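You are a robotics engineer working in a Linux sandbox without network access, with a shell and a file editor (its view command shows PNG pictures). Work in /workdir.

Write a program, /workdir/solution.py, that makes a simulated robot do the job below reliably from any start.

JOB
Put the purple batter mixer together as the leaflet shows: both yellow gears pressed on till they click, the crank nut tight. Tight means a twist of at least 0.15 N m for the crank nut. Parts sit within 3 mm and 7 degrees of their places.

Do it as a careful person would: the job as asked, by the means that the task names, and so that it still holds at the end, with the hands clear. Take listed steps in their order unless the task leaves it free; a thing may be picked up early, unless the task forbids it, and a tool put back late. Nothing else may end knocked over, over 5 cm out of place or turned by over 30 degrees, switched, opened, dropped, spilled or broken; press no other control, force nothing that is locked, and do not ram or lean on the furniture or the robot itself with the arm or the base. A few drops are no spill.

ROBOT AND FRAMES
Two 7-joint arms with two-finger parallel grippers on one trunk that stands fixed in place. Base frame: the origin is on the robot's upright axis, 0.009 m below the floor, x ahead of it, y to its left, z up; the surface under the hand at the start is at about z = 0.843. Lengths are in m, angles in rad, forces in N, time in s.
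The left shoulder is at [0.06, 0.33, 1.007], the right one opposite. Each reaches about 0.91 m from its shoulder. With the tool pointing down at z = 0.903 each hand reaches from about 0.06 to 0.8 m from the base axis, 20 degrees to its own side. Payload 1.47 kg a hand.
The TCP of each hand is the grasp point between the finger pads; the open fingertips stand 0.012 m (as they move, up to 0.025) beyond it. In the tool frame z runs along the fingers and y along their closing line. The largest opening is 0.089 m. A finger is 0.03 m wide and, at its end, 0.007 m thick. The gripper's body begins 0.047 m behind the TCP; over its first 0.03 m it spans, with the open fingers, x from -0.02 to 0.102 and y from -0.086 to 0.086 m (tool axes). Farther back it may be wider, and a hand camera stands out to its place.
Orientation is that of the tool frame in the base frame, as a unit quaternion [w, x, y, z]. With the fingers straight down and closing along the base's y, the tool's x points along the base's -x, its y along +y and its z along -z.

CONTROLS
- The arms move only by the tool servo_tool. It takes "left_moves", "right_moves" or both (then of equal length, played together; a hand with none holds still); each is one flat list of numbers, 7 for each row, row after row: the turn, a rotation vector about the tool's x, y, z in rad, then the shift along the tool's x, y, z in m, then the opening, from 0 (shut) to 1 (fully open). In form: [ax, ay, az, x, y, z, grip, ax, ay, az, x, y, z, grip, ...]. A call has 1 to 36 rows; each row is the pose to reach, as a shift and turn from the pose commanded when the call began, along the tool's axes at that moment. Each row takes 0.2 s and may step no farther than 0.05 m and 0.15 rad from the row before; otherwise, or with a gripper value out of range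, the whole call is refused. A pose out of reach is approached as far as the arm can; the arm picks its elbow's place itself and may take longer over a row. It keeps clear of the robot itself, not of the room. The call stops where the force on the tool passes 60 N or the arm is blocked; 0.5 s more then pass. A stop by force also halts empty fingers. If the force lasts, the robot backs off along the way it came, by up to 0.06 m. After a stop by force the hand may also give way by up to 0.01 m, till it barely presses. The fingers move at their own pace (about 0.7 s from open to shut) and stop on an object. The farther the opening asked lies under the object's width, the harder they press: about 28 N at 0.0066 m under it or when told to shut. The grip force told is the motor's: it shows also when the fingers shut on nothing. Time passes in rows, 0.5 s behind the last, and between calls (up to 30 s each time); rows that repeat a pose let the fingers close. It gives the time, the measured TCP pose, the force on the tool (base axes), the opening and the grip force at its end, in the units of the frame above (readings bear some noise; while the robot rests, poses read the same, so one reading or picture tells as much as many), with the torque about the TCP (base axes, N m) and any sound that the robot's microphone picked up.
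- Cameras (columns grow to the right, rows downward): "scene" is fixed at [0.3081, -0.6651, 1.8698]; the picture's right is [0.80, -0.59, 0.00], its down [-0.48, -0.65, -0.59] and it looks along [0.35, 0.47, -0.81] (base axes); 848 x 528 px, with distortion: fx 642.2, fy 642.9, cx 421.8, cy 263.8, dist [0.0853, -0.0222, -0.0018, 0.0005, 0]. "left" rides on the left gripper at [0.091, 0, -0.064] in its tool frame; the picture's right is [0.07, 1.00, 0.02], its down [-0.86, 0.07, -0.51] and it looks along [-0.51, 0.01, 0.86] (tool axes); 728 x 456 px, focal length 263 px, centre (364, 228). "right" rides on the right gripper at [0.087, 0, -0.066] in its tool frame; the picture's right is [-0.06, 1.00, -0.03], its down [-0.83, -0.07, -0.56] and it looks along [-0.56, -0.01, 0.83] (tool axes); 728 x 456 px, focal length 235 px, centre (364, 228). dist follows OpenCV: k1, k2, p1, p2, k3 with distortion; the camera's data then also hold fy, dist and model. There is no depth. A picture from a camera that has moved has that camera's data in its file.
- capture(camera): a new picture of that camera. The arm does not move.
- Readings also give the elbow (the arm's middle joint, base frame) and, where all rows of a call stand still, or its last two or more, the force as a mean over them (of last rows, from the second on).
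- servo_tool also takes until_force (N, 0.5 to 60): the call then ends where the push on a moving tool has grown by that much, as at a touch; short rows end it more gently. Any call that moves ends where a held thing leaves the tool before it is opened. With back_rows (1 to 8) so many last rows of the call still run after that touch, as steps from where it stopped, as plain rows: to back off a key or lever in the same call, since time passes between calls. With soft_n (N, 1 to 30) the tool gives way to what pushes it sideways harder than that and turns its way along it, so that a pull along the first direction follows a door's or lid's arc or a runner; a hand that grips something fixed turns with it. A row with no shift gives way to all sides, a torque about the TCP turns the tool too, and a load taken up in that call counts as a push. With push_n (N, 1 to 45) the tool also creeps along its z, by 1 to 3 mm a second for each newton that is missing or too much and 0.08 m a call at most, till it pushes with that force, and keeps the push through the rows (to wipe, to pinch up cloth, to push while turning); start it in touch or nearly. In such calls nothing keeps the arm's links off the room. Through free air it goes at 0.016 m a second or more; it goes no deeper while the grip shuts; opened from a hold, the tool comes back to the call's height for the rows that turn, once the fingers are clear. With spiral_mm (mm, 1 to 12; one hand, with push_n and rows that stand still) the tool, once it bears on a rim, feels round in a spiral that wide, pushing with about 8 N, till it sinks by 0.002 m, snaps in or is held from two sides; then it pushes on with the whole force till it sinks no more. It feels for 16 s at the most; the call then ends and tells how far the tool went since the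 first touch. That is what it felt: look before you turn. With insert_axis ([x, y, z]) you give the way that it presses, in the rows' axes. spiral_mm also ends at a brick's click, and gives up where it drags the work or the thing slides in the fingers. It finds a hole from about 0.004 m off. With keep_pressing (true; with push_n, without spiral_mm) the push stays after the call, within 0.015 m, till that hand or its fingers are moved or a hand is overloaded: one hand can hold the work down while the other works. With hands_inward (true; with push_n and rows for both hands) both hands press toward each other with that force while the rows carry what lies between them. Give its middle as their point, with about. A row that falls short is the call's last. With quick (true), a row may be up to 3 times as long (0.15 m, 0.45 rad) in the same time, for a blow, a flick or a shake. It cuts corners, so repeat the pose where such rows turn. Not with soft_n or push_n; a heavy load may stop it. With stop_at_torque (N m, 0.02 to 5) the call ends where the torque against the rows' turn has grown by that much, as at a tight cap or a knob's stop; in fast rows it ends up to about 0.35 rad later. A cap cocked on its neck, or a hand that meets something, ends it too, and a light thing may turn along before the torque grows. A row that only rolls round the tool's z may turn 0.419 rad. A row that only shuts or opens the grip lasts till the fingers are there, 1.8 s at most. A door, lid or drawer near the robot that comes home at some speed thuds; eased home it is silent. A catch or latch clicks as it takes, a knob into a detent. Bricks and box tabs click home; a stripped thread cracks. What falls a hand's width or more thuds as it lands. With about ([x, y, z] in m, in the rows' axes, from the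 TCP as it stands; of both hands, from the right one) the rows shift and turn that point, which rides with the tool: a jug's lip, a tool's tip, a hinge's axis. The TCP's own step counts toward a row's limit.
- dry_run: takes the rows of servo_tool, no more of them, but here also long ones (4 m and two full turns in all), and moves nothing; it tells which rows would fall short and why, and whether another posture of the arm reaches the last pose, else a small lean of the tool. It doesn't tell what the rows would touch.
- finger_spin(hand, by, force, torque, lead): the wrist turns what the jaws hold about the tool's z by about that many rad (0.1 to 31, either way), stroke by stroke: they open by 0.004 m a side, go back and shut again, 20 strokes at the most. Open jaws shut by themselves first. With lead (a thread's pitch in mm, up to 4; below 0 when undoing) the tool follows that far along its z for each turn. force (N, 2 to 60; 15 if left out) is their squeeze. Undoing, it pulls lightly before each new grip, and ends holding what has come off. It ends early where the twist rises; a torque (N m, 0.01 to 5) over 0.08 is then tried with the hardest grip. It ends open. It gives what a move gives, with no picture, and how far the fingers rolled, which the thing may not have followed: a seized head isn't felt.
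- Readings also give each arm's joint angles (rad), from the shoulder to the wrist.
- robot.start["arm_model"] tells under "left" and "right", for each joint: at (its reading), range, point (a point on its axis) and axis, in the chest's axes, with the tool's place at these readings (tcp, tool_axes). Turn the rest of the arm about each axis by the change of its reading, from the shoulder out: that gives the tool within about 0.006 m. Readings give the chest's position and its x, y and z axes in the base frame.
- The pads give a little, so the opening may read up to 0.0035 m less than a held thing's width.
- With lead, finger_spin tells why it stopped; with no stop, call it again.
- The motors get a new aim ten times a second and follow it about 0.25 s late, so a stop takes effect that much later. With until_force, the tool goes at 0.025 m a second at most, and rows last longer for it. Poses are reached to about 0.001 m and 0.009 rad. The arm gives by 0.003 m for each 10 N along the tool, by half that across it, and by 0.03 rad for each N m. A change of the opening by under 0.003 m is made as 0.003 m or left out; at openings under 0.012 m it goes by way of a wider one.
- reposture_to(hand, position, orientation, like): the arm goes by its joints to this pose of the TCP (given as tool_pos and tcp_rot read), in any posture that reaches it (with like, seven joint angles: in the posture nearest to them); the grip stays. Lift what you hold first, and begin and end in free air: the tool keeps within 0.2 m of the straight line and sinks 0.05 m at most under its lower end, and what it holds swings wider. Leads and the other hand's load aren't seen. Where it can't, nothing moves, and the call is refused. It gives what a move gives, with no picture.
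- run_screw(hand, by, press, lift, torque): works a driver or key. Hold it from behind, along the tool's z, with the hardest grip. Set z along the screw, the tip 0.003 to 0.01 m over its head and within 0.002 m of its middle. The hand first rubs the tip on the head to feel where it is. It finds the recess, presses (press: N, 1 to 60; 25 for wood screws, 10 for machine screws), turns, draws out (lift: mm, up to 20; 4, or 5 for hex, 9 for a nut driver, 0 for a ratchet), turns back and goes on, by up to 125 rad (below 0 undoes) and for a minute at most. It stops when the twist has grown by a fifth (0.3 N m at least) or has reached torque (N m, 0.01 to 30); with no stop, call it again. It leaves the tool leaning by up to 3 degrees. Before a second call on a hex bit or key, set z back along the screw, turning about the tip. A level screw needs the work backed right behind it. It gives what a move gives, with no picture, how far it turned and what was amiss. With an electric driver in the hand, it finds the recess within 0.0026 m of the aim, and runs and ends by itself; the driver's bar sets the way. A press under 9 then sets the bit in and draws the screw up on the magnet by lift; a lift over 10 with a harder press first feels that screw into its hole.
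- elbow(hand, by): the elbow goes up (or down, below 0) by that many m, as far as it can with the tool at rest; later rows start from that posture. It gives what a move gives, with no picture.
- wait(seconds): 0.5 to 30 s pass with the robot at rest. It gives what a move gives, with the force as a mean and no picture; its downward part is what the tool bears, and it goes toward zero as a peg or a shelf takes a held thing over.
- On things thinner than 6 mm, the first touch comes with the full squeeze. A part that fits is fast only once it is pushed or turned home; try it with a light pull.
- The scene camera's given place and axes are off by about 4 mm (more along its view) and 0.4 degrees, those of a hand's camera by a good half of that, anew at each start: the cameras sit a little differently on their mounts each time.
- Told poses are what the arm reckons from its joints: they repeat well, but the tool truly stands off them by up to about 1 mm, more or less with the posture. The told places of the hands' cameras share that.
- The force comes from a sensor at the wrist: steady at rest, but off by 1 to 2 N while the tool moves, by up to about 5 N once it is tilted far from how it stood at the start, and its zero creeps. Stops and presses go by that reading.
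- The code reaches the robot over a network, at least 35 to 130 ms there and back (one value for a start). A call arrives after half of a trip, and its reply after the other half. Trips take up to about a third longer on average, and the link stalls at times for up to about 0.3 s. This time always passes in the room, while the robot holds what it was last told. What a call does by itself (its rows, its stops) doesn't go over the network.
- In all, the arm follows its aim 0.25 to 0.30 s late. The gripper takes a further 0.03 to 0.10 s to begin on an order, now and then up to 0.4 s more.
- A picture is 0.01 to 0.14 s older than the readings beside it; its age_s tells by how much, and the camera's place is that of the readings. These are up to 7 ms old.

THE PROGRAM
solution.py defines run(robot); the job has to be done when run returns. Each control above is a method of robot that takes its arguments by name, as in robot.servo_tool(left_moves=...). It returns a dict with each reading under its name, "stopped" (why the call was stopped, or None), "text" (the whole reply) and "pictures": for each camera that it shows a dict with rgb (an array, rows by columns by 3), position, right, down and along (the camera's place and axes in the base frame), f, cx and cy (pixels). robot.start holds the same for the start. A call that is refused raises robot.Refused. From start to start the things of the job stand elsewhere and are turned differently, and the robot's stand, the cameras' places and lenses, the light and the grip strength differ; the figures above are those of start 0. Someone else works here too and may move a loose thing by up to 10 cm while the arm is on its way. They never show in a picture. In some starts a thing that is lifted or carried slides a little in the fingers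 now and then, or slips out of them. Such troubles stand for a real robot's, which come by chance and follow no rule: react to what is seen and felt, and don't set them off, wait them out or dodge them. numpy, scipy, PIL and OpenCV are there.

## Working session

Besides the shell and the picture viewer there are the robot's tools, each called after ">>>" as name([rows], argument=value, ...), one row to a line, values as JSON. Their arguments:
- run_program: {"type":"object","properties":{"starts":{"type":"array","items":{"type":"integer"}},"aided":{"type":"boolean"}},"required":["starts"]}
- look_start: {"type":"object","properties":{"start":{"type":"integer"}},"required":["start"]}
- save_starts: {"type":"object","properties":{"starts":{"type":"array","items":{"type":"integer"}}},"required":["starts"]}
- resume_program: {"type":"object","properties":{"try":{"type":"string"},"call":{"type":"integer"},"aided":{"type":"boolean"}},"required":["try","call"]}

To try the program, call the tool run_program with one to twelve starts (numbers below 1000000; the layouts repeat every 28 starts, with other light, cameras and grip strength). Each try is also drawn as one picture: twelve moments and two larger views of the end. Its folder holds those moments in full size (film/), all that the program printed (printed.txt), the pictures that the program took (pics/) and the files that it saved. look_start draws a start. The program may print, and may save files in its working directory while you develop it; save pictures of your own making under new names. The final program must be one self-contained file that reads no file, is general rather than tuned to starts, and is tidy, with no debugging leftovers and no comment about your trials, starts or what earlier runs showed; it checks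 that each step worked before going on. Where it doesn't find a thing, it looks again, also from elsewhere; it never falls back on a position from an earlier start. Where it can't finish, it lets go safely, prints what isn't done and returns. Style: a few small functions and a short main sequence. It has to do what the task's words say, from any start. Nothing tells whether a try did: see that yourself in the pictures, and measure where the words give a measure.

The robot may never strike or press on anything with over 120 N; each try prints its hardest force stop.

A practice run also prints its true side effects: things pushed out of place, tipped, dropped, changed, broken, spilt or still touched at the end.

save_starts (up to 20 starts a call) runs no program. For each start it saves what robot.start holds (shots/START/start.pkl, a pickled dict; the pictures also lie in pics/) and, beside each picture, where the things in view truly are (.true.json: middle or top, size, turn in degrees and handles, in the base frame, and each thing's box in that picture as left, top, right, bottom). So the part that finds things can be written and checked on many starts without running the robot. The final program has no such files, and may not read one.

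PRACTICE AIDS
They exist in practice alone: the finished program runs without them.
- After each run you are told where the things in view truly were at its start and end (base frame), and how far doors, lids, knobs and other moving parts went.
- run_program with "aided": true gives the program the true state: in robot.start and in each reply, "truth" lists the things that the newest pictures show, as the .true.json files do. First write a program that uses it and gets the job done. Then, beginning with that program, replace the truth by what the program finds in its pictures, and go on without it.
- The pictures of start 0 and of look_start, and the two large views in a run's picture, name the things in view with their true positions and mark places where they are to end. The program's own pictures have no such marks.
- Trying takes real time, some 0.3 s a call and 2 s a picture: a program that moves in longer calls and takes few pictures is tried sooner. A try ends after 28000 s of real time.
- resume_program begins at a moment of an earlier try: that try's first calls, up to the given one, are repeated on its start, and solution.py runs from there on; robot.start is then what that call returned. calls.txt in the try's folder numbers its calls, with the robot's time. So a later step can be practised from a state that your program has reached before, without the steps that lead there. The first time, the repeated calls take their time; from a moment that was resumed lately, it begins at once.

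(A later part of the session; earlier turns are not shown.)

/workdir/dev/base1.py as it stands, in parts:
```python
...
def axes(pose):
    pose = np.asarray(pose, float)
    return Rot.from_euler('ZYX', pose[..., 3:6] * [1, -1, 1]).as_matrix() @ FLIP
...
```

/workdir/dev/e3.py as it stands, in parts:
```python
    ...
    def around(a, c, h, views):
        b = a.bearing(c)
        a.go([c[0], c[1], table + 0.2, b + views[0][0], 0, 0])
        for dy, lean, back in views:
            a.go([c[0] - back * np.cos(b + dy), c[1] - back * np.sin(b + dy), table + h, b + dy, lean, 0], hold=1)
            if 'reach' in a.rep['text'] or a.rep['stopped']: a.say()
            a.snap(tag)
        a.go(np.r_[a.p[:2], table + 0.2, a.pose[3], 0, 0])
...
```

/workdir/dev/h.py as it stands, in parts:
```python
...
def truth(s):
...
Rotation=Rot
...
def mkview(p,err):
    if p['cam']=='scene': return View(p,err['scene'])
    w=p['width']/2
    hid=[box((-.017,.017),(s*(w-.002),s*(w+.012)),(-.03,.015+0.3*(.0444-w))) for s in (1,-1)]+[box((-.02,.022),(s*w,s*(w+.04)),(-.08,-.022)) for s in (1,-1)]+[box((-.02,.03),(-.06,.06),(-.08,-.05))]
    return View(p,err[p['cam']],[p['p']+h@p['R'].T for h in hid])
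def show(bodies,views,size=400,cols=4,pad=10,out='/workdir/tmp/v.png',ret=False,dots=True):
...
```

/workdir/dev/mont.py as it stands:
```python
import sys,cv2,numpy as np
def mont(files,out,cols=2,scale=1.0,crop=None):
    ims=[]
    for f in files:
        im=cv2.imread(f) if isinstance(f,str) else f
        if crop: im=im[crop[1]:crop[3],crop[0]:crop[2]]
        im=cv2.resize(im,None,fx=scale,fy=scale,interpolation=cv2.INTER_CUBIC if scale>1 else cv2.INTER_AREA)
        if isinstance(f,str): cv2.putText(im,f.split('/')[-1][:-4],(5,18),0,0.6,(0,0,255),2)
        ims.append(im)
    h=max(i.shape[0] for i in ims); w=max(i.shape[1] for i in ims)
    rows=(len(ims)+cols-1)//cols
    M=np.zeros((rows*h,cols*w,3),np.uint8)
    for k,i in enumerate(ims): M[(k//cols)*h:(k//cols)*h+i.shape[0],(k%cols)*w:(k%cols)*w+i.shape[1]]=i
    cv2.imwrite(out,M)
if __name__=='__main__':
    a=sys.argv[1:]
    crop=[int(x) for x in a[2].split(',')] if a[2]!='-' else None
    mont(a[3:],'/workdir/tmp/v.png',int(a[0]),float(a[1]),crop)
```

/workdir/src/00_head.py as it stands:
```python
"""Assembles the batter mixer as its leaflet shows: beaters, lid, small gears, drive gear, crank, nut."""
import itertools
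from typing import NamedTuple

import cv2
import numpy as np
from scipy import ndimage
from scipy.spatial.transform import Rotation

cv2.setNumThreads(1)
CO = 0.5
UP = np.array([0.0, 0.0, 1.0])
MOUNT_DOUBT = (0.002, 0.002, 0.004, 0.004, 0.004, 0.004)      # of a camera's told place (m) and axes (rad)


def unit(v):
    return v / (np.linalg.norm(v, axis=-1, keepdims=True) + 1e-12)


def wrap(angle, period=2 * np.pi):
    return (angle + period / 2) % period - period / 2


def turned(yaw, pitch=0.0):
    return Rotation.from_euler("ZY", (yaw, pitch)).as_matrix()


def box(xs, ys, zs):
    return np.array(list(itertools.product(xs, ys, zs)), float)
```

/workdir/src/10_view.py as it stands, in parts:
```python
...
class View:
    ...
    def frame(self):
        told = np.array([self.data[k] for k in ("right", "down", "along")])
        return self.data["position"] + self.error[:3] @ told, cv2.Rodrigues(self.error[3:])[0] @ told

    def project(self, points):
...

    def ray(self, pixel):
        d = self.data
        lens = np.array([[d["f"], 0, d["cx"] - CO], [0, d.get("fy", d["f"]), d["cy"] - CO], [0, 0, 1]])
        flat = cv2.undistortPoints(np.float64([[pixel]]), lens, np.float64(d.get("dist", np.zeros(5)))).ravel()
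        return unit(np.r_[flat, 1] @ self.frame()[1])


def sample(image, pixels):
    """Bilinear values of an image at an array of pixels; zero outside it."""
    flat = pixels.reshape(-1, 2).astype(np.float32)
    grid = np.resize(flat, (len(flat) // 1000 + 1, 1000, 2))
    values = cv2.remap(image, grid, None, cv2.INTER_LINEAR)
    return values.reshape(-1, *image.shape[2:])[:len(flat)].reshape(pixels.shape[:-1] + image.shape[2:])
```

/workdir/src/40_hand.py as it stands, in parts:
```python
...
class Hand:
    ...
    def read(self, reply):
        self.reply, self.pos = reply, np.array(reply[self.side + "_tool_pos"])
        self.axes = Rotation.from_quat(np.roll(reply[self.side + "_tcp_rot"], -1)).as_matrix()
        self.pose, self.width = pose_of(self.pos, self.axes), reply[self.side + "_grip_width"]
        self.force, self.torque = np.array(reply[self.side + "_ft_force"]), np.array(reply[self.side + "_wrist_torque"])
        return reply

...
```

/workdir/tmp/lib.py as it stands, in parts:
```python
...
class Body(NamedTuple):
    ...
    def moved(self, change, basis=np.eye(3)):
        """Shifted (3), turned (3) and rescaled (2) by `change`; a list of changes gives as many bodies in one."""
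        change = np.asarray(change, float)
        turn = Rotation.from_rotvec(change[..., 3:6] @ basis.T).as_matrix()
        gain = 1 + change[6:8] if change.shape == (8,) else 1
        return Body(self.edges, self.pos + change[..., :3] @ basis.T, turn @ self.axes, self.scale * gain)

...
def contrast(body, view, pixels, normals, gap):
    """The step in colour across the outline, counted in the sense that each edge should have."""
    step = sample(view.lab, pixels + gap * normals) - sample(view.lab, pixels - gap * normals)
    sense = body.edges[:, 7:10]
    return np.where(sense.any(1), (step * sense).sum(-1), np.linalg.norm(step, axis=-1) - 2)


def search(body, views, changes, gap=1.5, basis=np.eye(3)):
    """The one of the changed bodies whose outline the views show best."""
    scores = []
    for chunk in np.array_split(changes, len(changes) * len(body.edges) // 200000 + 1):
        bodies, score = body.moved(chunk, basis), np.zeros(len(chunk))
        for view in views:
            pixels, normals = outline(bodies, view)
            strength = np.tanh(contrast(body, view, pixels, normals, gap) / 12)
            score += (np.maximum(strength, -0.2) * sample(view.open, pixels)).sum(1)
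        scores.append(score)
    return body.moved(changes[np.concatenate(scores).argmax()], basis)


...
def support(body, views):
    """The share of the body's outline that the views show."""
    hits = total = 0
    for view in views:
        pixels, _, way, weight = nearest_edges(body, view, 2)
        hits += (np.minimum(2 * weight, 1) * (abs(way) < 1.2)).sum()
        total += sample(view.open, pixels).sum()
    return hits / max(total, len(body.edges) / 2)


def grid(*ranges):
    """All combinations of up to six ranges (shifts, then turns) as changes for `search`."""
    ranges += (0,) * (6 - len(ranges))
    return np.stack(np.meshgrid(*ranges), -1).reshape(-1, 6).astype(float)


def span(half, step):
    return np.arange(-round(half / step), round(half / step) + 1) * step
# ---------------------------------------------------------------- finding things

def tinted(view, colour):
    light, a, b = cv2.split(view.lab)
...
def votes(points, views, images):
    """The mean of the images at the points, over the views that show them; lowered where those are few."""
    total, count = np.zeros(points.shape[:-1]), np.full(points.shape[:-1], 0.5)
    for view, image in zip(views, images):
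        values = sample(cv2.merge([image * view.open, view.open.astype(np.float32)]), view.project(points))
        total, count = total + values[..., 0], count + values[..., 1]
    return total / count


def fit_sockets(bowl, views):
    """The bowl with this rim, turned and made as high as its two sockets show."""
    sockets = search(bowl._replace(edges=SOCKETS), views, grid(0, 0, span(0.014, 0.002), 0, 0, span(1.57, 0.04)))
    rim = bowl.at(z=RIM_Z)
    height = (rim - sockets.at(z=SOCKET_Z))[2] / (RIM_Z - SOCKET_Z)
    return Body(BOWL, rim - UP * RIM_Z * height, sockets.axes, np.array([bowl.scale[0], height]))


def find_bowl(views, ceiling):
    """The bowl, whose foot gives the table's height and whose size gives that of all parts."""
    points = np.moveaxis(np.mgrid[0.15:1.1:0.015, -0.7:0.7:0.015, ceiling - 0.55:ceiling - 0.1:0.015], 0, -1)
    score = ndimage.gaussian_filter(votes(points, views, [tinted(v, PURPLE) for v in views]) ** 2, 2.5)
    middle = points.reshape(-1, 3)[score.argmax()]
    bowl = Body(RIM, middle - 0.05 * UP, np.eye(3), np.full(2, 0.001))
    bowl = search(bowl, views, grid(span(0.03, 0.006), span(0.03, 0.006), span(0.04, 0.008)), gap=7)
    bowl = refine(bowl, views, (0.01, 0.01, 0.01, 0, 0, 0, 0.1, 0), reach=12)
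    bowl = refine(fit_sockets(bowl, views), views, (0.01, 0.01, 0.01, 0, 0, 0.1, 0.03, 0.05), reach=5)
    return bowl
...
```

```bash
cd /workdir
cat > src/05_edges.py <<'E'


# ---------------------------------------------------------------- outlines, in mm at a bowl of 150 x 95 mm
# An edge is a point, a direction, a radius (for the side of a cylinder), the change of Lab colour from its outside
# to its inside, and the face that it borders: the top, the bottom or none.

ANY, LIGHT, DARK = (0, 0, 0), (1, 0, 0), (-1, 0, 0)
PURPLE, GREEN, YELLOW = (-0.3, 0.85, -0.5), (-0.3, -0.8, 0.6), (0.3, 0, 1)


def ring(radius, z, sense=ANY, count=24, x=0):
    a = np.arange(count) * 2 * np.pi / count
    return np.array([[x + radius * c, radius * s, z, -s, c, 0, 0, *sense, 1] for c, s in zip(np.cos(a), np.sin(a))])


def line(a, b, sense=ANY, count=6, radius=0):
    way = np.subtract(b, a)
    return np.array([[*(a + way * (k + 0.5) / count), *unit(way), radius, *sense, radius == 0] for k in range(count)])


def square(half, z, sense=ANY, count=5):
    corners = [(-half, -half, z), (half, -half, z), (half, half, z), (-half, half, z)]
    return np.vstack([line(corners[k - 1], corners[k], sense, count) for k in range(4)])


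def rod(radius, z0, z1, sense=ANY, count=6, x=0):
    low, high = (x, 0, z0), (x, 0, z1)
    return np.vstack([line(low, high, sense, count, radius), line(high, low, sense, count, radius)])


def teeth(count, root, tip, z, sense):
    tooth = np.vstack([line((root, -1.7, z), (tip, -0.7, z), sense, 2), line((tip, 0.7, z), (root, 1.7, z), sense, 2)])
    turns = (turned(2 * np.pi * k / count).T for k in range(count))
    return np.vstack([np.c_[tooth[:, :3] @ turn, tooth[:, 3:6] @ turn, tooth[:, 6:]] for turn in turns])


def under(edges):
    """The same edges as those of a bottom face."""
    return edges * (1, 1, 1, -1, -1, -1, 1, 1, 1, 1, -1)
E
cat > src/06_shapes.py <<'E'


SOCKET_Z, RIM_Z, LID_Z, BOSS_Z, POST_Z = 25.2, 95, 88.7, 15.5, 70
SIDES = (34.5, -34.5)
RIM = ring(75, RIM_Z, PURPLE, 48)
SOCKETS = np.vstack([ring(8, SOCKET_Z, LIGHT, 20, x) for x in SIDES])
DISC = ring(76.5, 13.5, LIGHT, 60)
HOLES = np.vstack([ring(3.2, BOSS_Z, DARK, 12, x) for x in SIDES])
BOSSES = np.vstack([ring(10.25, BOSS_Z, LIGHT, 20, x) for x in SIDES])
POST = rod(3.75, 42, 66, ANY, 8)
HUB = np.vstack([ring(3, 20, DARK, 16), ring(7.8, 20, YELLOW, 20)])


class Kind(NamedTuple):
    name: str
    edges: np.ndarray       # what the cameras see of it
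    bulk: np.ndarray        # what must not be run into
    colour: tuple = ANY     # its telling patch of colour,
    mark: tuple = ()        # with that patch's place and radius
    falls: tuple = ()       # the tilts at which it rests, other than upright
    period: float = 0       # the turn after which it fits again; 0 if it is round
    grip: tuple = ()        # the height of the fingertips on it, and its width there


BOWL = Kind("bowl", np.vstack([RIM, ring(72, RIM_Z, DARK, 60), SOCKETS]), np.vstack([ring(74, RIM_Z, count=90), SOCKETS]))
BEATER = Kind("beater",
              np.vstack([rod(2.9, 2, 24), rod(2.9, 30, 60), rod(6, 66, 81, LIGHT, 8), rod(2.9, 85, 116, ANY, 8),
                         ring(6, 82, LIGHT, 12), under(ring(6, 65, LIGHT, 12))]),
              np.vstack([line((0, 0, -3), (0, 0, 121), count=20)] + [ring(19, z, count=12) for z in (27, 40, 53, 65)]),
              LIGHT, (0, 0, 73.5, 7), (1.3, 1.45, 1.6, 1.8), 0, (69, 12))
LID = Kind("lid", np.vstack([DISC, HOLES, BOSSES, POST]),
           np.vstack([DISC, ring(70, 0, count=40), ring(35, BOSS_Z), ring(4, POST_Z, count=6)]
                     + [line((-22, y, 40), (22, y, 40)) for y in (-58, 58)]),
           LIGHT, (0, 0, 13, 70), (), np.pi, (30, 8))
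GEAR = Kind("small gear",
            np.vstack([HUB, teeth(10, 9.5, 13, 5, YELLOW), rod(7.8, 10, 20, YELLOW, 4), under(ring(3, 0, DARK, 16)),
                       under(teeth(10, 9.5, 13, 0, YELLOW))]),
            np.vstack([ring(13.3, 0, count=12), ring(13.3, 8, count=12), ring(7.8, 20, count=8)]),
            YELLOW, (0, 0, 9, 10), (1.6, 2.0, np.pi), 0, (9.5, 16))
DRIVE = Kind("drive gear",
             np.vstack([square(4.15, 40, DARK, 8), teeth(20, 21, 24.5, 8, GREEN), under(teeth(20, 21, 24.5, 0, GREEN)),
                        rod(13.5, 10, 24, GREEN, 4), rod(8, 26, 40, GREEN, 4)]),
             np.vstack([ring(24.8, 0), ring(24.8, 8), ring(13.5, 24, count=12), square(7.4, 40, count=2)]),
             GREEN, (0, 0, 10, 20), (2.05, np.pi), np.pi / 2, (26.5, 15))
CRANK = Kind("crank",
             np.vstack([square(7.75, 16, DARK, 7), square(12.45, 16), line((16, -7, 6), (44, -7, 6)),
                        line((44, 7, 6), (16, 7, 6)), rod(9.2, 12, 32, PURPLE, x=56), ring(9, 34, PURPLE, 16, 56)]),
             np.vstack([square(12.5, 0, count=3), square(12.5, 16, count=3), line((12, 0, 0), (67, 0, 0)),
                        ring(9.2, 36, count=8, x=56)]),
             PURPLE, (56, 0, 22, 10), (1.6, -1.6), np.pi, (3, 25))
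NUT = Kind("crank nut",
           np.vstack([ring(4.05, 16, DARK, 16), ring(5.6, 16, YELLOW, 20), ring(13, 15, PURPLE, 30),
                      rod(13, 1, 15, PURPLE, 4), under(ring(13, 1, PURPLE, 30))]),
           np.vstack([ring(13, 0, count=12), ring(13, 16, count=12)]),
           PURPLE, (0, 0, 8, 12), (np.pi / 2,), 0, (3, 26))
E
python3 - <<'E'
s=open('src/00_head.py').read()
s=s.replace('''def turned(yaw, pitch=0.0):
    return Rotation.from_euler("ZY", (yaw, pitch)).as_matrix()''','''def turned(yaw, tilt=0.0):
    return Rotation.from_euler("ZX", (yaw, tilt)).as_matrix()''')
s+='''

def span(half, step):
    return np.arange(-round(half / step), round(half / step) + 1) * step
'''
open('src/00_head.py','w').write(s)
s=open('src/10_view.py').read()
s="\n\n"+s[:s.index("    def ray(")]+'''    def pixels(self, length, point):
        """How many pixels a length at this point covers."""
        return length * self.data["f"] / np.linalg.norm(point - self.data["position"])


'''+s[s.index("def sample("):]
open('src/10_view.py','w').write(s)
E
cat > src/20_match.py <<'E'


# ---------------------------------------------------------------- matching outlines to pictures

class Body(NamedTuple):
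    """A part in the room: its foot point, its axes, and its scale across and along its own axis."""
    kind: Kind
    pos: np.ndarray
    axes: np.ndarray
    scale: np.ndarray

    def at(self, x=0.0, y=0.0, z=0.0):
        return self.pos + self.axes @ (self.scale[[0, 0, 1]] * (x, y, z))

    def points(self, edges):
        return self.pos[..., None, :] + edges[:, :3] * self.scale[[0, 0, 1]] @ np.swapaxes(self.axes, -1, -2)

    def moved(self, change, basis=np.eye(3)):
        """Shifted (3), turned (3) and rescaled (2) by `change`; a list of changes gives as many bodies in one."""
        change = np.asarray(change, float)
        turn = Rotation.from_rotvec(change[..., 3:6] @ basis.T).as_matrix()
        gain = 1 + change[6:8] if change.shape == (8,) else 1
        pos = self.mark + turn @ (self.pos - self.mark) + change[..., :3] @ basis.T
        return Body(self.kind, pos, turn @ self.axes, self.scale * gain)

    def showing(self, *edges):
        return self._replace(kind=self.kind._replace(edges=np.vstack(edges)))

    @property
    def mark(self):
        return self.at(*self.kind.mark[:3])

    @property
    def bulk(self):
        return self.points(self.kind.bulk)

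    @property
    def yaw(self):
        return np.arctan2(self.axes[1, 0], self.axes[0, 0])

    @property
    def tilt(self):
        return np.arccos(np.clip(self.axes[2, 2], -1, 1))


def outline(body, view):
    """Pixels of the body's edges in a view, and the picture's inward normals there; zero where an edge is hidden."""
    edges, points = body.kind.edges, body.points(body.kind.edges)
    along, sight = edges[:, 3:6] @ np.swapaxes(body.axes, -1, -2), view.frame()[0] - points
    points = points + unit(np.cross(along, sight)) * edges[:, 6:7] * body.scale[0]
    face = edges[:, 10:] * body.axes[..., None, :, 2]
    flank_shows = ((np.cross(along, face) * sight).sum(-1) > 0) & (edges[:, 7] > -1)
    sign = np.where((face * sight).sum(-1) >= 0, 1.0, -1.0 * flank_shows)
    pixels = view.project(points)
    tangent = unit(view.project(points + 1e-4 * along) - pixels)
    return pixels, tangent[..., ::-1] * (1, -1) * (sign * sample(view.open, pixels))[..., None]


def contrast(body, view, pixels, normals, gap):
    """The step in colour across the outline, counted in the sense that each edge should have."""
    step = sample(view.lab, pixels + gap * normals) - sample(view.lab, pixels - gap * normals)
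    sense = body.kind.edges[:, 7:10]
    return np.where(sense.any(1), (step * sense).sum(-1), np.maximum(np.linalg.norm(step, axis=-1) - 2, 0))


def search(body, views, changes, gap=0.001, basis=np.eye(3)):
    """The one of the changed bodies whose outline the views show best."""
    scores = []
    for chunk in np.array_split(changes, len(changes) * len(body.kind.edges) // 100000 + 1):
        bodies, score = body.moved(chunk, basis), np.zeros(len(chunk))
        for view in views:
            strength = contrast(body, view, *outline(bodies, view), max(1.3, view.pixels(gap, body.mark)))
            score += np.maximum(np.tanh(strength / 12), -0.2).sum(1)
        scores.append(score)
    return body.moved(changes[np.concatenate(scores).argmax()], basis)


def grid(*ranges):
    """All combinations of up to six ranges (shifts, then turns) as changes for `search`."""
    ranges += (0,) * (6 - len(ranges))
    return np.stack(np.meshgrid(*ranges), -1).reshape(-1, 6).astype(float)


def nearest_edges(body, view, reach):
    """Per outline point: its pixel, its normal, the way along the normal to the picture's edge, and a weight."""
    pixels, normals = outline(body, view)
    steps = np.arange(-reach, reach + 0.1, 0.5)
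    profile = contrast(body, view, pixels + steps[:, None, None] * normals, normals, 1.0)
    left, mid, right = profile[:-2], profile[1:-1], profile[2:]
    peaks = np.tanh(mid / 12) * ((mid > left) & (mid >= right) & (mid > 2.5))
    best = (peaks * (1 - 0.5 * (steps[1:-1, None] / reach) ** 2)).argmax(0), np.arange(len(pixels))
    way = steps[1:-1][best[0]] + 0.25 * (right - left)[best] / np.maximum((2 * mid - left - right)[best], 1e-6)
    return pixels, normals, np.clip(way, -reach, reach), peaks[best]


def refine(body, views, freedom, reach=4, basis=np.eye(3), cameras=()):
    """Least-squares fit of the outline to the views; `freedom` is the doubt in the body's shift, turn and scale.

    The mounting errors listed in `cameras` are fitted along with it, in place."""
    doubt = np.r_[freedom, np.zeros(8 - len(freedom)), np.tile(MOUNT_DOUBT, len(cameras))]
    free, start = np.flatnonzero(doubt), [error.copy() for error in cameras]

    def apply(x):
        for k, error in enumerate(cameras):
            error[:] = start[k] + (x * doubt)[8 + 6 * k:14 + 6 * k]
        return body.moved((x * doubt)[:8], basis)

    x = np.zeros(len(doubt))
    for band in (reach, reach, (reach + 2) // 2, 2, 2):
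        found = [nearest_edges(apply(x), view, band) for view in views]
        pixels, normals, way, weight = (np.concatenate(part) for part in zip(*found))
        nudged = (apply(x + 1e-3 * np.eye(len(x))[k]) for k in free)
        slope = np.array([((np.concatenate([outline(b, v)[0] for v in views]) - pixels) * normals).sum(1) / 1e-3
                          for b in nudged])
        step = np.zeros(len(free))
        for width in band * np.array([1, 0.5, 0.25, 0.25]):
            trust = slope * weight / (1 + ((way - step @ slope) / width) ** 2) ** 2
            step = np.linalg.solve(trust @ slope.T + np.eye(len(free)), trust @ way - x[free])
        x[free] += step
    return apply(x)


def support(body, views):
    """The share of the body's outline that the views show."""
    hits = total = 0
    for view in views:
        _, normals, way, weight = nearest_edges(body, view, 2)
        hits += (np.minimum(2 * weight, 1) * (abs(way) < 1.2)).sum()
        total += normals.any(1).sum()
    return hits / max(total, len(body.kind.edges) / 2)
E
cat > src/30_find.py <<'E'


# ---------------------------------------------------------------- finding things

def tinted(view, colour, size=0):
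    """Where the view shows a colour; LIGHT means lighter than what lies `size` pixels around."""
    light, a, b = cv2.split(view.lab)
    if colour == LIGHT:
        ground = cv2.morphologyEx(light, cv2.MORPH_OPEN, np.ones((int(size) + 3,) * 2))
        return np.clip((light - np.maximum(ground, 38)) / 16, 0, 1) * (np.hypot(a, b) < 14)
    masks = {PURPLE: (a > 11) & (b < -0.25 * a) & (b > -1.2 * a), GREEN: (a < -11) & (b > 4),
             YELLOW: (b > 20) & (b > 0.6 * light) & (a < 0.3 * b)}
    return masks[colour].astype(np.float32)


def votes(points, views, images):
    """The mean of the images at the points, over the views that show them; lowered where those are few."""
    total, count = np.zeros(points.shape[:-1]), np.full(points.shape[:-1], 0.7)
    for view, image in zip(views, images):
        values = sample(cv2.merge([image * view.open, view.open.astype(np.float32)]), view.project(points))
        total, count = total + values[..., 0], count + values[..., 1]
    return total / count


def lattice(low, high, step):
    return np.stack(np.meshgrid(*map(np.arange, low, high, np.broadcast_to(step, 3)), indexing="ij"), -1)


def fit_sockets(bowl, views):
    """The bowl with this rim, turned and made as high as its two sockets show."""
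    sockets = search(bowl.showing(SOCKETS), views, grid(0, 0, span(0.014, 0.002), 0, 0, span(1.57, 0.04)), 0.002)
    rim = bowl.at(z=RIM_Z)
    height = (rim - sockets.at(z=SOCKET_Z))[2] / (RIM_Z - SOCKET_Z)
    return Body(BOWL, rim - UP * RIM_Z * height, sockets.axes, np.array([bowl.scale[0], height]))


def find_bowl(views, ceiling):
    """The bowl, whose foot gives the table's height and whose size gives that of all parts."""
    points = lattice((0.15, -0.7, ceiling - 0.55), (1.1, 0.7, ceiling - 0.1), 0.015)
    score = ndimage.gaussian_filter(votes(points, views, [tinted(v, PURPLE) for v in views]) ** 2, 2.5)
    bowl = Body(BOWL, points.reshape(-1, 3)[score.argmax()] - 0.05 * UP, np.eye(3), np.full(2, 0.001)).showing(RIM)
    bowl = search(bowl, views, grid(span(0.03, 0.006), span(0.03, 0.006), span(0.04, 0.008)), 0.011)
    bowl = refine(bowl, views, (0.01, 0.01, 0.01, 0, 0, 0, 0.1), reach=12)
    return refine(fit_sockets(bowl, views), views, BOWL_DOUBT, reach=5)


def patches(kind, views, points, count):
    """Those of the lattice's points at which the views agree best on the kind's patch of colour."""
    radius, step = kind.mark[3] / 1000, points[1, 0, 0, 0] - points[0, 0, 0, 0]
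    heights = [view.data["position"][2] - points[0, 0, 0, 2] for view in views]
    images = [tinted(view, kind.colour, 4 * radius * view.data["f"] / h) for view, h in zip(views, heights)]
    score, width = votes(points, views, images) ** 2, np.array([1, 1, 0]) * radius / step
    score = ndimage.gaussian_filter(score, 0.5 * width) - ndimage.gaussian_filter(score, 1.5 * width)
    peaks = (score == ndimage.maximum_filter(score, 3 * width + (3, 3, 11))) & (score > 0.03)
    for point in points[peaks][np.argsort(-score[peaks])[:count]]:
        near = lattice(point - 1.6 * radius, point + 1.7 * radius, radius / 5)
        weight = votes(near, views, images) ** 8 + 1e-12
        middle = np.average(near.reshape(-1, 3), 0, weight.ravel())
        yield np.r_[middle[:2], point[2]] if kind is LID else middle


def settle(body, views):
    """The body fitted closely; an upright one stays upright."""
    lean = 0.1 * (body.tilt > 0.01)
    body = search(body, views, grid(span(0.003, 0.001), span(0.003, 0.001), span(0.004, 0.002)))
    return refine(body, views, (0.003, 0.003, 0.003, lean, lean, 0.05))


def pose_at(body, views, table):
    """The best fit of the body, in any heading, with its patch of colour about where it is now."""
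    if abs(body.bulk[:, 2].min() - table) < (0.02 if body.kind is LID else 0.008):
        body = body._replace(pos=body.pos + UP * (table - body.bulk[:, 2].min()))
    wide = 0.002 + body.kind.mark[3] / 12000
    body = search(body, views, grid(0, 0, 0, 0, 0, span(3.14, 0.05)), 0.002)
    body = search(body, views, grid(span(2 * wide, wide / 2), span(2 * wide, wide / 2)), wide)
    body = search(body, views, grid(span(0.003, 0.001), span(0.003, 0.001), 0, 0, 0, span(0.1, 0.05)))
    return settle(search(body, views, grid(0, 0, 0, 0, 0, span(3.14, 0.03))), views)


def find_parts(kind, views, bowl, low, high, count=6):
    """All parts of a kind that the views show between two corners of the table, the surest first."""
    found, table = [], bowl.pos[2]
    points = lattice((*low, table + 0.008), (*high, table + 0.14), (0.006, 0.006, 0.01))
    for mark in patches(kind, views, points, count):
        near = sorted((v for v in views if sample(v.open, v.project(mark[None]))[0]), key=lambda v: -v.pixels(1, mark))
        fits = []
        for tilt in (0, *kind.falls) if len(near) > 1 else ():
            body = Body(kind, np.zeros(3), turned(0, tilt), bowl.scale)
            body = body._replace(pos=mark - body.mark)
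            if body.bulk[:, 2].min() > table - 0.02:
                body = pose_at(body, near[:5], table)
                fits.append((support(body, near[:5]) - 0.05 * (tilt != 0), body))
        found += sorted(fits, key=lambda fit: -fit[0])[:1]
    return sorted(found, key=lambda fit: -fit[0])
E
sed -i 's/^MOUNT_DOUBT.*/&\nBOWL_DOUBT = (0.01, 0.01, 0.01, 0, 0, 0.1, 0.03, 0.05)        # of the bowl'"'"'s place, turn and scale/' src/00_head.py
cat > dev/t1.py <<'E'
import sys; sys.path[:0]=['/workdir/dev']
exec(open('/workdir/dev/h.py').read())
for f in sorted(glob.glob('/workdir/src/*.py')): exec(open(f).read())
NAMES={'beater':'wire beater','lid':'mixer lid','small gear':'small gear','drive gear':'drive gear','crank':'mixer crank','crank nut':'crank nut'}
MID={'beater':(0,0,59),'lid':(0,0,35),'small gear':(0,0,10),'drive gear':(0,0,20),'crank':(27,0,18),'crank nut':(0,0,8)}
def load(s):
    S=pickle.load(open(f'/workdir/runs/005_start{s}/shots.pkl','rb')); err={c:np.zeros(6) for c in('left','right','scene')}
    V=[(p['tag'],mkview(p,err)) for p in S]
    bowl=find_bowl([v for t,v in V if t in('start','high','scene')],1.1)
    W=[v for (t,v),p in zip(V,S) if p['cam']!='scene']
    for k in (8,4): bowl=refine(fit_sockets(bowl,W),W,BOWL_DOUBT,k,cameras=[err['left'],err['right']])
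    return bowl,[v for (t,v),p in zip(V,S) if t in('survey','high','start') and p['cam']!='scene']
if __name__=='__main__':
  for s in map(int,sys.argv[1:]):
    bowl,V=load(s); T=truth(s); t0=time.time(); print('==',s,len(V),round(1000*(bowl.pos[2]-T['mixer bowl'][0]['foot_top_z'][0]),1))
    for kind in (BEATER,LID,GEAR,DRIVE,CRANK,NUT):
        o=[]
        for sc,b in find_parts(kind,V,bowl,(0.25,-0.7),(1.02,0.7))[:4]:
            d=min([np.linalg.norm((b.at(*MID[kind.name])-t['centre'])[:2]) for t in T.get(NAMES[kind.name],[])]+[9])
            o.append(f'{sc:.2f}/{d*1000:.0f}mm/{np.degrees(b.tilt):.0f}'+('' if d<0.02 else f'@{b.mark[0]:.2f},{b.mark[1]:.2f},{b.mark[2]-bowl.pos[2]:.2f}'))
        print('  ',kind.name,*o)
    print('   t',round(time.time()-t0,1))
E
python3 dev/t1.py 0 3 4 & python3 dev/t1.py 1 5 6 > tmp/o2; wait; cat tmp/o2
```

```text
== 0 16 -0.2
   beater 0.66/0mm/0 0.59/1mm/0 0.54/290mm/107@0.89,-0.01,0.02 0.40/419mm/76@0.91,-0.13,0.05
   lid 0.69/1mm/0 0.24/362mm/0@0.92,-0.18,0.09 0.14/527mm/0@0.95,-0.01,0.05 0.07/682mm/0@0.44,0.09,0.01
   small gear 0.79/1mm/0 0.78/1mm/0 0.04/526mm/0@0.75,-0.70,0.13 0.03/512mm/0@0.57,-0.68,0.14
   drive gear 0.68/0mm/0 0.22/204mm/0@0.92,-0.12,0.06
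   crank 0.82/1mm/0 0.37/178mm/0@0.94,-0.27,0.09 0.37/233mm/94@0.94,-0.13,0.10 0.25/257mm/87@0.90,-0.12,0.02
   crank nut 0.85/1mm/0 0.32/485mm/91@0.77,-0.29,0.03 0.25/586mm/0@0.94,-0.27,0.10 0.20/481mm/92@0.90,-0.13,0.02
   t 13.3
== 3 16 0.2
   beater 0.62/0mm/108 0.56/1mm/106 0.44/85mm/85@0.82,-0.06,0.01 0.36/124mm/89@0.86,-0.06,0.08
   lid 0.62/0mm/0 0.16/457mm/0@0.87,-0.13,0.13 0.13/528mm/0@0.89,0.04,0.05 0.05/355mm/0@0.35,-0.55,0.04
   small gear 0.81/1mm/0 0.81/1mm/0 0.23/247mm/0@0.90,0.02,0.15 0.09/289mm/0@0.99,0.08,0.04
   drive gear 0.69/1mm/0 0.20/432mm/0@0.84,-0.05,0.06 0.07/95mm/0@0.62,0.32,0.14
   crank 0.87/0mm/0 0.33/194mm/91@0.86,-0.17,0.10 0.28/248mm/96@0.83,-0.05,0.03 0.28/234mm/92@0.87,-0.05,0.09
   crank nut 0.90/1mm/0 0.29/110mm/87@0.73,-0.23,0.02 0.22/277mm/0@0.84,-0.06,0.03 0.21/409mm/0@0.89,0.06,0.10
   t 14.1
== 4 16 0.5
   beater 0.56/0mm/96 0.46/297mm/82@0.77,-0.05,0.01 0.44/239mm/86@0.77,-0.02,0.01 0.31/114mm/0@0.81,0.15,0.06
   lid 0.43/2mm/0 0.15/534mm/0@0.84,0.07,0.05 0.04/294mm/0@0.39,-0.06,0.14 0.02/508mm/0@0.51,0.17,0.02
   small gear 0.72/0mm/0 0.70/1mm/0 0.07/314mm/0@0.44,-0.66,0.08 0.02/305mm/0@0.42,-0.62,0.13
   drive gear 0.69/0mm/0
   crank 0.81/1mm/0 0.41/377mm/89@0.67,0.06,0.01 0.31/214mm/90@0.82,-0.16,0.08 0.29/312mm/85@0.82,-0.04,0.08
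   crank nut 0.82/1mm/0 0.32/402mm/90@0.70,-0.34,0.02 0.26/162mm/92@0.78,-0.05,0.02 0.22/188mm/100@0.82,-0.04,0.09
   t 12.6
== 1 16 -0.5
   beater 0.30/80mm/83@0.87,0.19,0.04 0.29/714mm/91@0.69,-0.53,0.11 0.28/497mm/92@0.65,-0.30,0.01 0.28/549mm/85@0.51,-0.30,0.01
   lid 0.80/1mm/0 0.18/452mm/0@0.91,-0.01,0.05 0.17/593mm/0@0.91,0.17,0.05 0.14/450mm/0@0.90,-0.00,0.12
   small gear 0.79/0mm/0 0.78/0mm/0 0.28/370mm/91@0.96,0.14,0.14 0.22/444mm/0@1.00,0.20,0.08
   drive gear 0.67/0mm/0 0.20/353mm/0@0.87,0.06,0.05
   crank 0.83/1mm/0 0.54/282mm/97@0.90,-0.08,0.10 0.44/511mm/95@0.91,0.18,0.10 0.34/369mm/95@0.86,0.05,0.02
   crank nut 0.91/0mm/0 0.31/165mm/93@0.76,-0.25,0.02 0.25/216mm/0@0.91,-0.08,0.10 0.22/473mm/0@0.91,0.18,0.10
   t 13.3
== 5 16 0.0
   beater 0.63/1mm/105 0.60/3mm/103 0.30/578mm/104@0.70,-0.34,0.01 0.29/580mm/75@0.67,-0.35,0.03
   lid 0.72/0mm/0 0.18/381mm/0@0.90,-0.02,0.10 0.16/503mm/0@0.87,0.15,0.05 0.10/457mm/0@0.44,0.11,0.01
   small gear 0.77/1mm/0 0.74/1mm/0 0.20/709mm/110@0.30,-0.70,0.01 0.00/526mm/0@0.59,-0.66,0.14
   drive gear 0.73/1mm/0
   crank 0.76/0mm/0 0.39/137mm/95@0.88,-0.08,0.09 0.34/159mm/97@0.87,0.05,0.09 0.31/253mm/93@0.86,0.16,0.09
   crank nut 0.28/418mm/92@0.76,-0.13,0.02 0.22/426mm/88@0.83,0.03,0.03 0.21/460mm/0@0.87,0.17,0.09 0.21/507mm/0@0.88,-0.08,0.09
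   t 13.5
== 6 16 -0.4
   beater 0.58/1mm/102 0.46/184mm/89@0.80,0.00,0.01 0.44/266mm/86@0.81,-0.22,0.01 0.43/194mm/76@0.81,-0.09,0.01
   lid 0.70/0mm/0 0.14/509mm/0@0.85,0.00,0.05 0.03/861mm/0@0.37,0.58,0.04 0.01/625mm/0@0.57,0.33,0.11
   small gear 0.75/1mm/0 0.71/1mm/0 0.22/76mm/0@0.60,0.13,0.02 0.21/129mm/175@0.62,0.06,0.02
   drive gear 0.57/2mm/0 0.22/274mm/0@0.83,-0.10,0.05 0.15/615mm/0@0.49,0.72,-0.00 0.13/341mm/0@0.88,-0.15,0.14
   crank 0.83/1mm/0 0.33/200mm/0@0.87,-0.22,0.09 0.31/212mm/93@0.82,-0.11,0.02 0.29/214mm/90@0.78,-0.11,0.01
   crank nut 0.92/1mm/0 0.29/189mm/92@0.66,-0.27,0.02 0.25/49mm/97@0.82,-0.11,0.02 0.23/90mm/93@0.86,-0.09,0.09
   t 14.4
```

```bash
cd /workdir && cat > dev/t2.py <<'E'
exec(open('/workdir/dev/t1.py').read().split("if __name__")[0])
ims=[]
for s,name in ((1,'wire beater'),(4,'wire beater'),(6,'wire beater'),(5,'crank nut')):
    bowl,V=load(s)
    for t in truth(s)[name]:
        c=np.array(t['centre']); near=sorted((v for v in V if sample(v.open,v.project(c[None]))[0]),key=lambda v:-v.pixels(1,c))
        print(s,c,len(near))
        for v in (near*3)[:5]:
            p=v.project(c); h=v.pixels(0.075,c); k=130/h
            M=np.array([[k,0,130-k*p[0]],[0,k,130-k*p[1]]])
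            im=(cv2.cvtColor(v.lab,cv2.COLOR_Lab2BGR)*255).astype(np.uint8)
            ims.append(cv2.warpAffine(im,M,(260,260),flags=cv2.INTER_CUBIC)[40:220])
mont(ims,'/workdir/tmp/v.png',5)
E
python3 dev/t2.py
```

```text
1 [0.787 0.191 0.839] 9
1 [0.627 0.261 0.839] 10
4 [0.468 0.077 0.659] 13
4 [0.725 0.228 0.659] 11
6 [0.54  0.086 0.757] 14
6 [ 0.615 -0.031  0.757] 15
5 [0.413 0.105 0.729] 12
```

View /workdir/tmp/v.png

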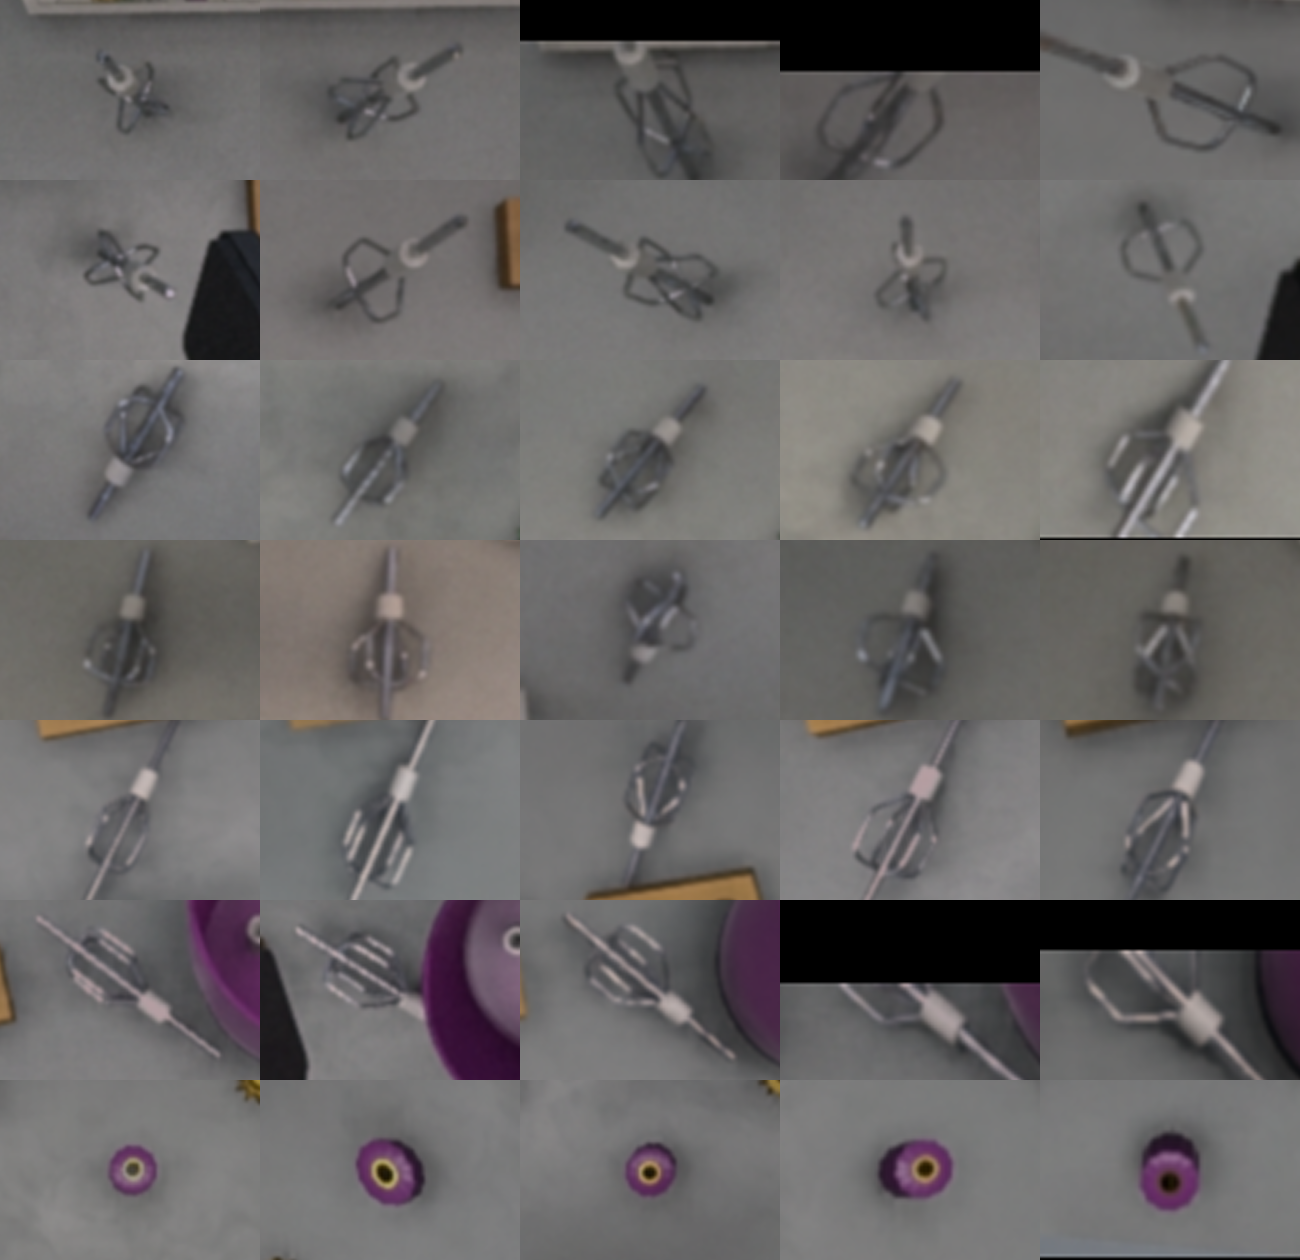

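```bash
cd /workdir && cat > dev/t2.py <<'E'
exec(open('/workdir/dev/t1.py').read().split("if __name__")[0])
for s,kind in ((1,BEATER),(4,BEATER),(6,BEATER),(5,NUT)):
    bowl,V=load(s); o=[]
    for m in patches(kind,V,lattice((0.25,-0.7,bowl.pos[2]+.008),(1.02,0.7,bowl.pos[2]+.14),(.006,.006,.01)),25):
        d=min(np.linalg.norm(m-t['centre']) for t in truth(s)[NAMES[kind.name]])
        o.append('TRUE' if d<0.03 else 'bowl' if np.linalg.norm((m-bowl.pos)[:2])<0.09 else f'{m[0]:.2f},{m[1]:.2f},{m[2]-bowl.pos[2]:.2f}')
    print(s,*o)
E
python3 dev/t2.py
```

```text
1 0.69,-0.53,0.12 0.64,-0.29,0.01 0.87,0.19,0.04 0.57,-0.29,0.01 0.51,-0.30,0.02 0.64,-0.35,0.01 0.90,0.26,0.08 0.85,-0.09,0.02 0.85,0.04,0.02 0.84,-0.04,0.03 0.51,-0.35,0.02 0.85,0.07,0.01 TRUE 0.89,-0.05,0.07 0.90,0.04,0.07 0.91,-0.07,0.11 0.96,-0.08,0.14 0.89,-0.09,0.07 0.94,0.26,0.14 0.58,-0.35,0.01 0.92,0.19,0.11 TRUE 0.85,0.17,0.01 1.02,0.08,0.09 0.86,0.01,0.12
4 TRUE 0.54,-0.38,0.01 0.81,0.15,0.07 0.77,-0.01,0.02 0.77,-0.06,0.02 0.85,0.15,0.13 TRUE 0.78,0.09,0.04 0.83,-0.04,0.10 0.85,-0.23,0.13 0.77,-0.14,0.02 0.46,-0.29,0.03 0.77,-0.18,0.02 0.81,-0.15,0.08 0.83,0.08,0.10 0.51,-0.38,0.03 0.47,-0.27,0.01 0.80,0.08,0.14 0.89,-0.09,0.10 1.02,-0.08,0.10 1.00,0.67,0.13 0.89,0.06,0.09 1.02,0.65,0.11 0.99,0.63,0.13 0.99,-0.15,0.14
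6 TRUE 0.80,-0.08,0.02 0.80,-0.00,0.01 0.81,-0.12,0.02 0.82,-0.21,0.01 0.83,-0.11,0.05 0.50,-0.28,0.02 0.87,0.09,0.14 0.38,-0.25,0.02 TRUE 0.87,-0.22,0.10 0.37,-0.29,0.02 0.83,-0.28,0.01 0.49,-0.30,0.01 0.86,0.02,0.11 0.83,0.08,0.07 0.85,-0.20,0.09 0.48,0.70,0.04 0.90,-0.27,0.14 0.44,-0.26,0.01 0.80,0.04,0.14 0.91,-0.13,0.14 0.78,-0.13,0.11 0.79,-0.09,0.09 0.80,-0.21,0.08
5 0.76,-0.13,0.03 0.83,0.04,0.03 0.88,-0.08,0.09 0.87,0.04,0.09 0.86,0.17,0.09 bowl bowl bowl bowl bowl bowl TRUE 0.83,0.17,0.04 0.82,0.13,0.02 0.99,0.10,0.09 0.93,-0.07,0.15 0.85,0.12,0.07 1.00,-0.06,0.07 0.97,-0.02,0.11 1.03,-0.08,0.12 0.98,0.25,0.12 1.03,0.35,0.05 1.02,0.22,0.14 0.94,0.18,0.15 1.02,0.15,0.14
```

```bash
cd /workdir && cat > dev/t3.py <<'E'
exec(open('/workdir/dev/t1.py').read().split("if __name__")[0].replace("005_start{s}","{\"004\" if s in (2,16,21) else \"005\"}_start{s}"))
def busy(view):
    lab = cv2.GaussianBlur(view.lab, (0, 0), 1.0)
    detail = np.abs(lab[..., 0] - cv2.GaussianBlur(lab[..., 0], (0, 0), 3))
    odd = (detail > 0.7 + 3 * np.median(detail)) | (np.hypot(lab[..., 1], lab[..., 2]) > 13) | (abs(lab[..., 0] - 50) > 24)
    return cv2.dilate(cv2.morphologyEx(odd.astype(np.float32), cv2.MORPH_CLOSE, np.ones((21, 21))), np.ones((5, 5)))
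ims=[]
for s in map(int,sys.argv[1:]):
    bowl,V=load(s); table=bowl.pos[2]; B=[busy(v) for v in V]; t0=time.time()
    P=lattice((0.2,-0.7,table),(1.1,0.7,table+0.28),(.01,.01,.01))
    vo=votes(P,V,B); cnt=votes(P,V,[np.ones_like(b) for b in B]); n=0.7*cnt/(1-cnt); free=(cnt-vo)*(n+0.7)
    occ=(free<0.6)&(n>1.9)
    H=(occ*(np.arange(occ.shape[2])+1)).max(2)
    print(time.time()-t0)
    im=cv2.applyColorMap((H*9).astype(np.uint8),cv2.COLORMAP_JET); im[H==0]=255
    im=cv2.resize(im,None,fx=4,fy=4,interpolation=cv2.INTER_NEAREST)
    for nme,ts in truth(s).items():
        for t in ts:
            c=(int((t['centre'][1]+.705)*400),int((t['centre'][0]-.195)*400))
            if 'leaf' not in nme: cv2.circle(im,c,int(t['size'][0]*200),(0,0,0),1)
            cv2.putText(im,'%s %.0f'%(nme.split()[-1],100*(t['foot_top_z'][1]-table)),(c[0]+8,c[1]-8),0,.4,(0,0,0),1)
    ims.append(im)
    k=-1 if 0 else 11
    v=V[k]; a=v.data['rgb'][:,:,::-1].copy(); a[...,2]=np.where(B[k]>0,200,a[...,2]); ims.append(cv2.resize(a,(560,360)))
mont(ims,'/workdir/tmp/v.png',2)
E
python3 -c "
import pickle
print([p['tag'] for p in pickle.load(open('/workdir/runs/004_start21/shots.pkl','rb'))])"; python3 dev/t3.py 3 4 21 16
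```

```text
['start', 'start', 'scene', 'survey', 'survey', 'survey', 'survey', 'survey', 'survey', 'survey', 'survey', 'survey', 'survey', 'survey', 'survey']
0.50921630859375
0.4235517978668213
0.37320709228515625
0.373978853225708
```

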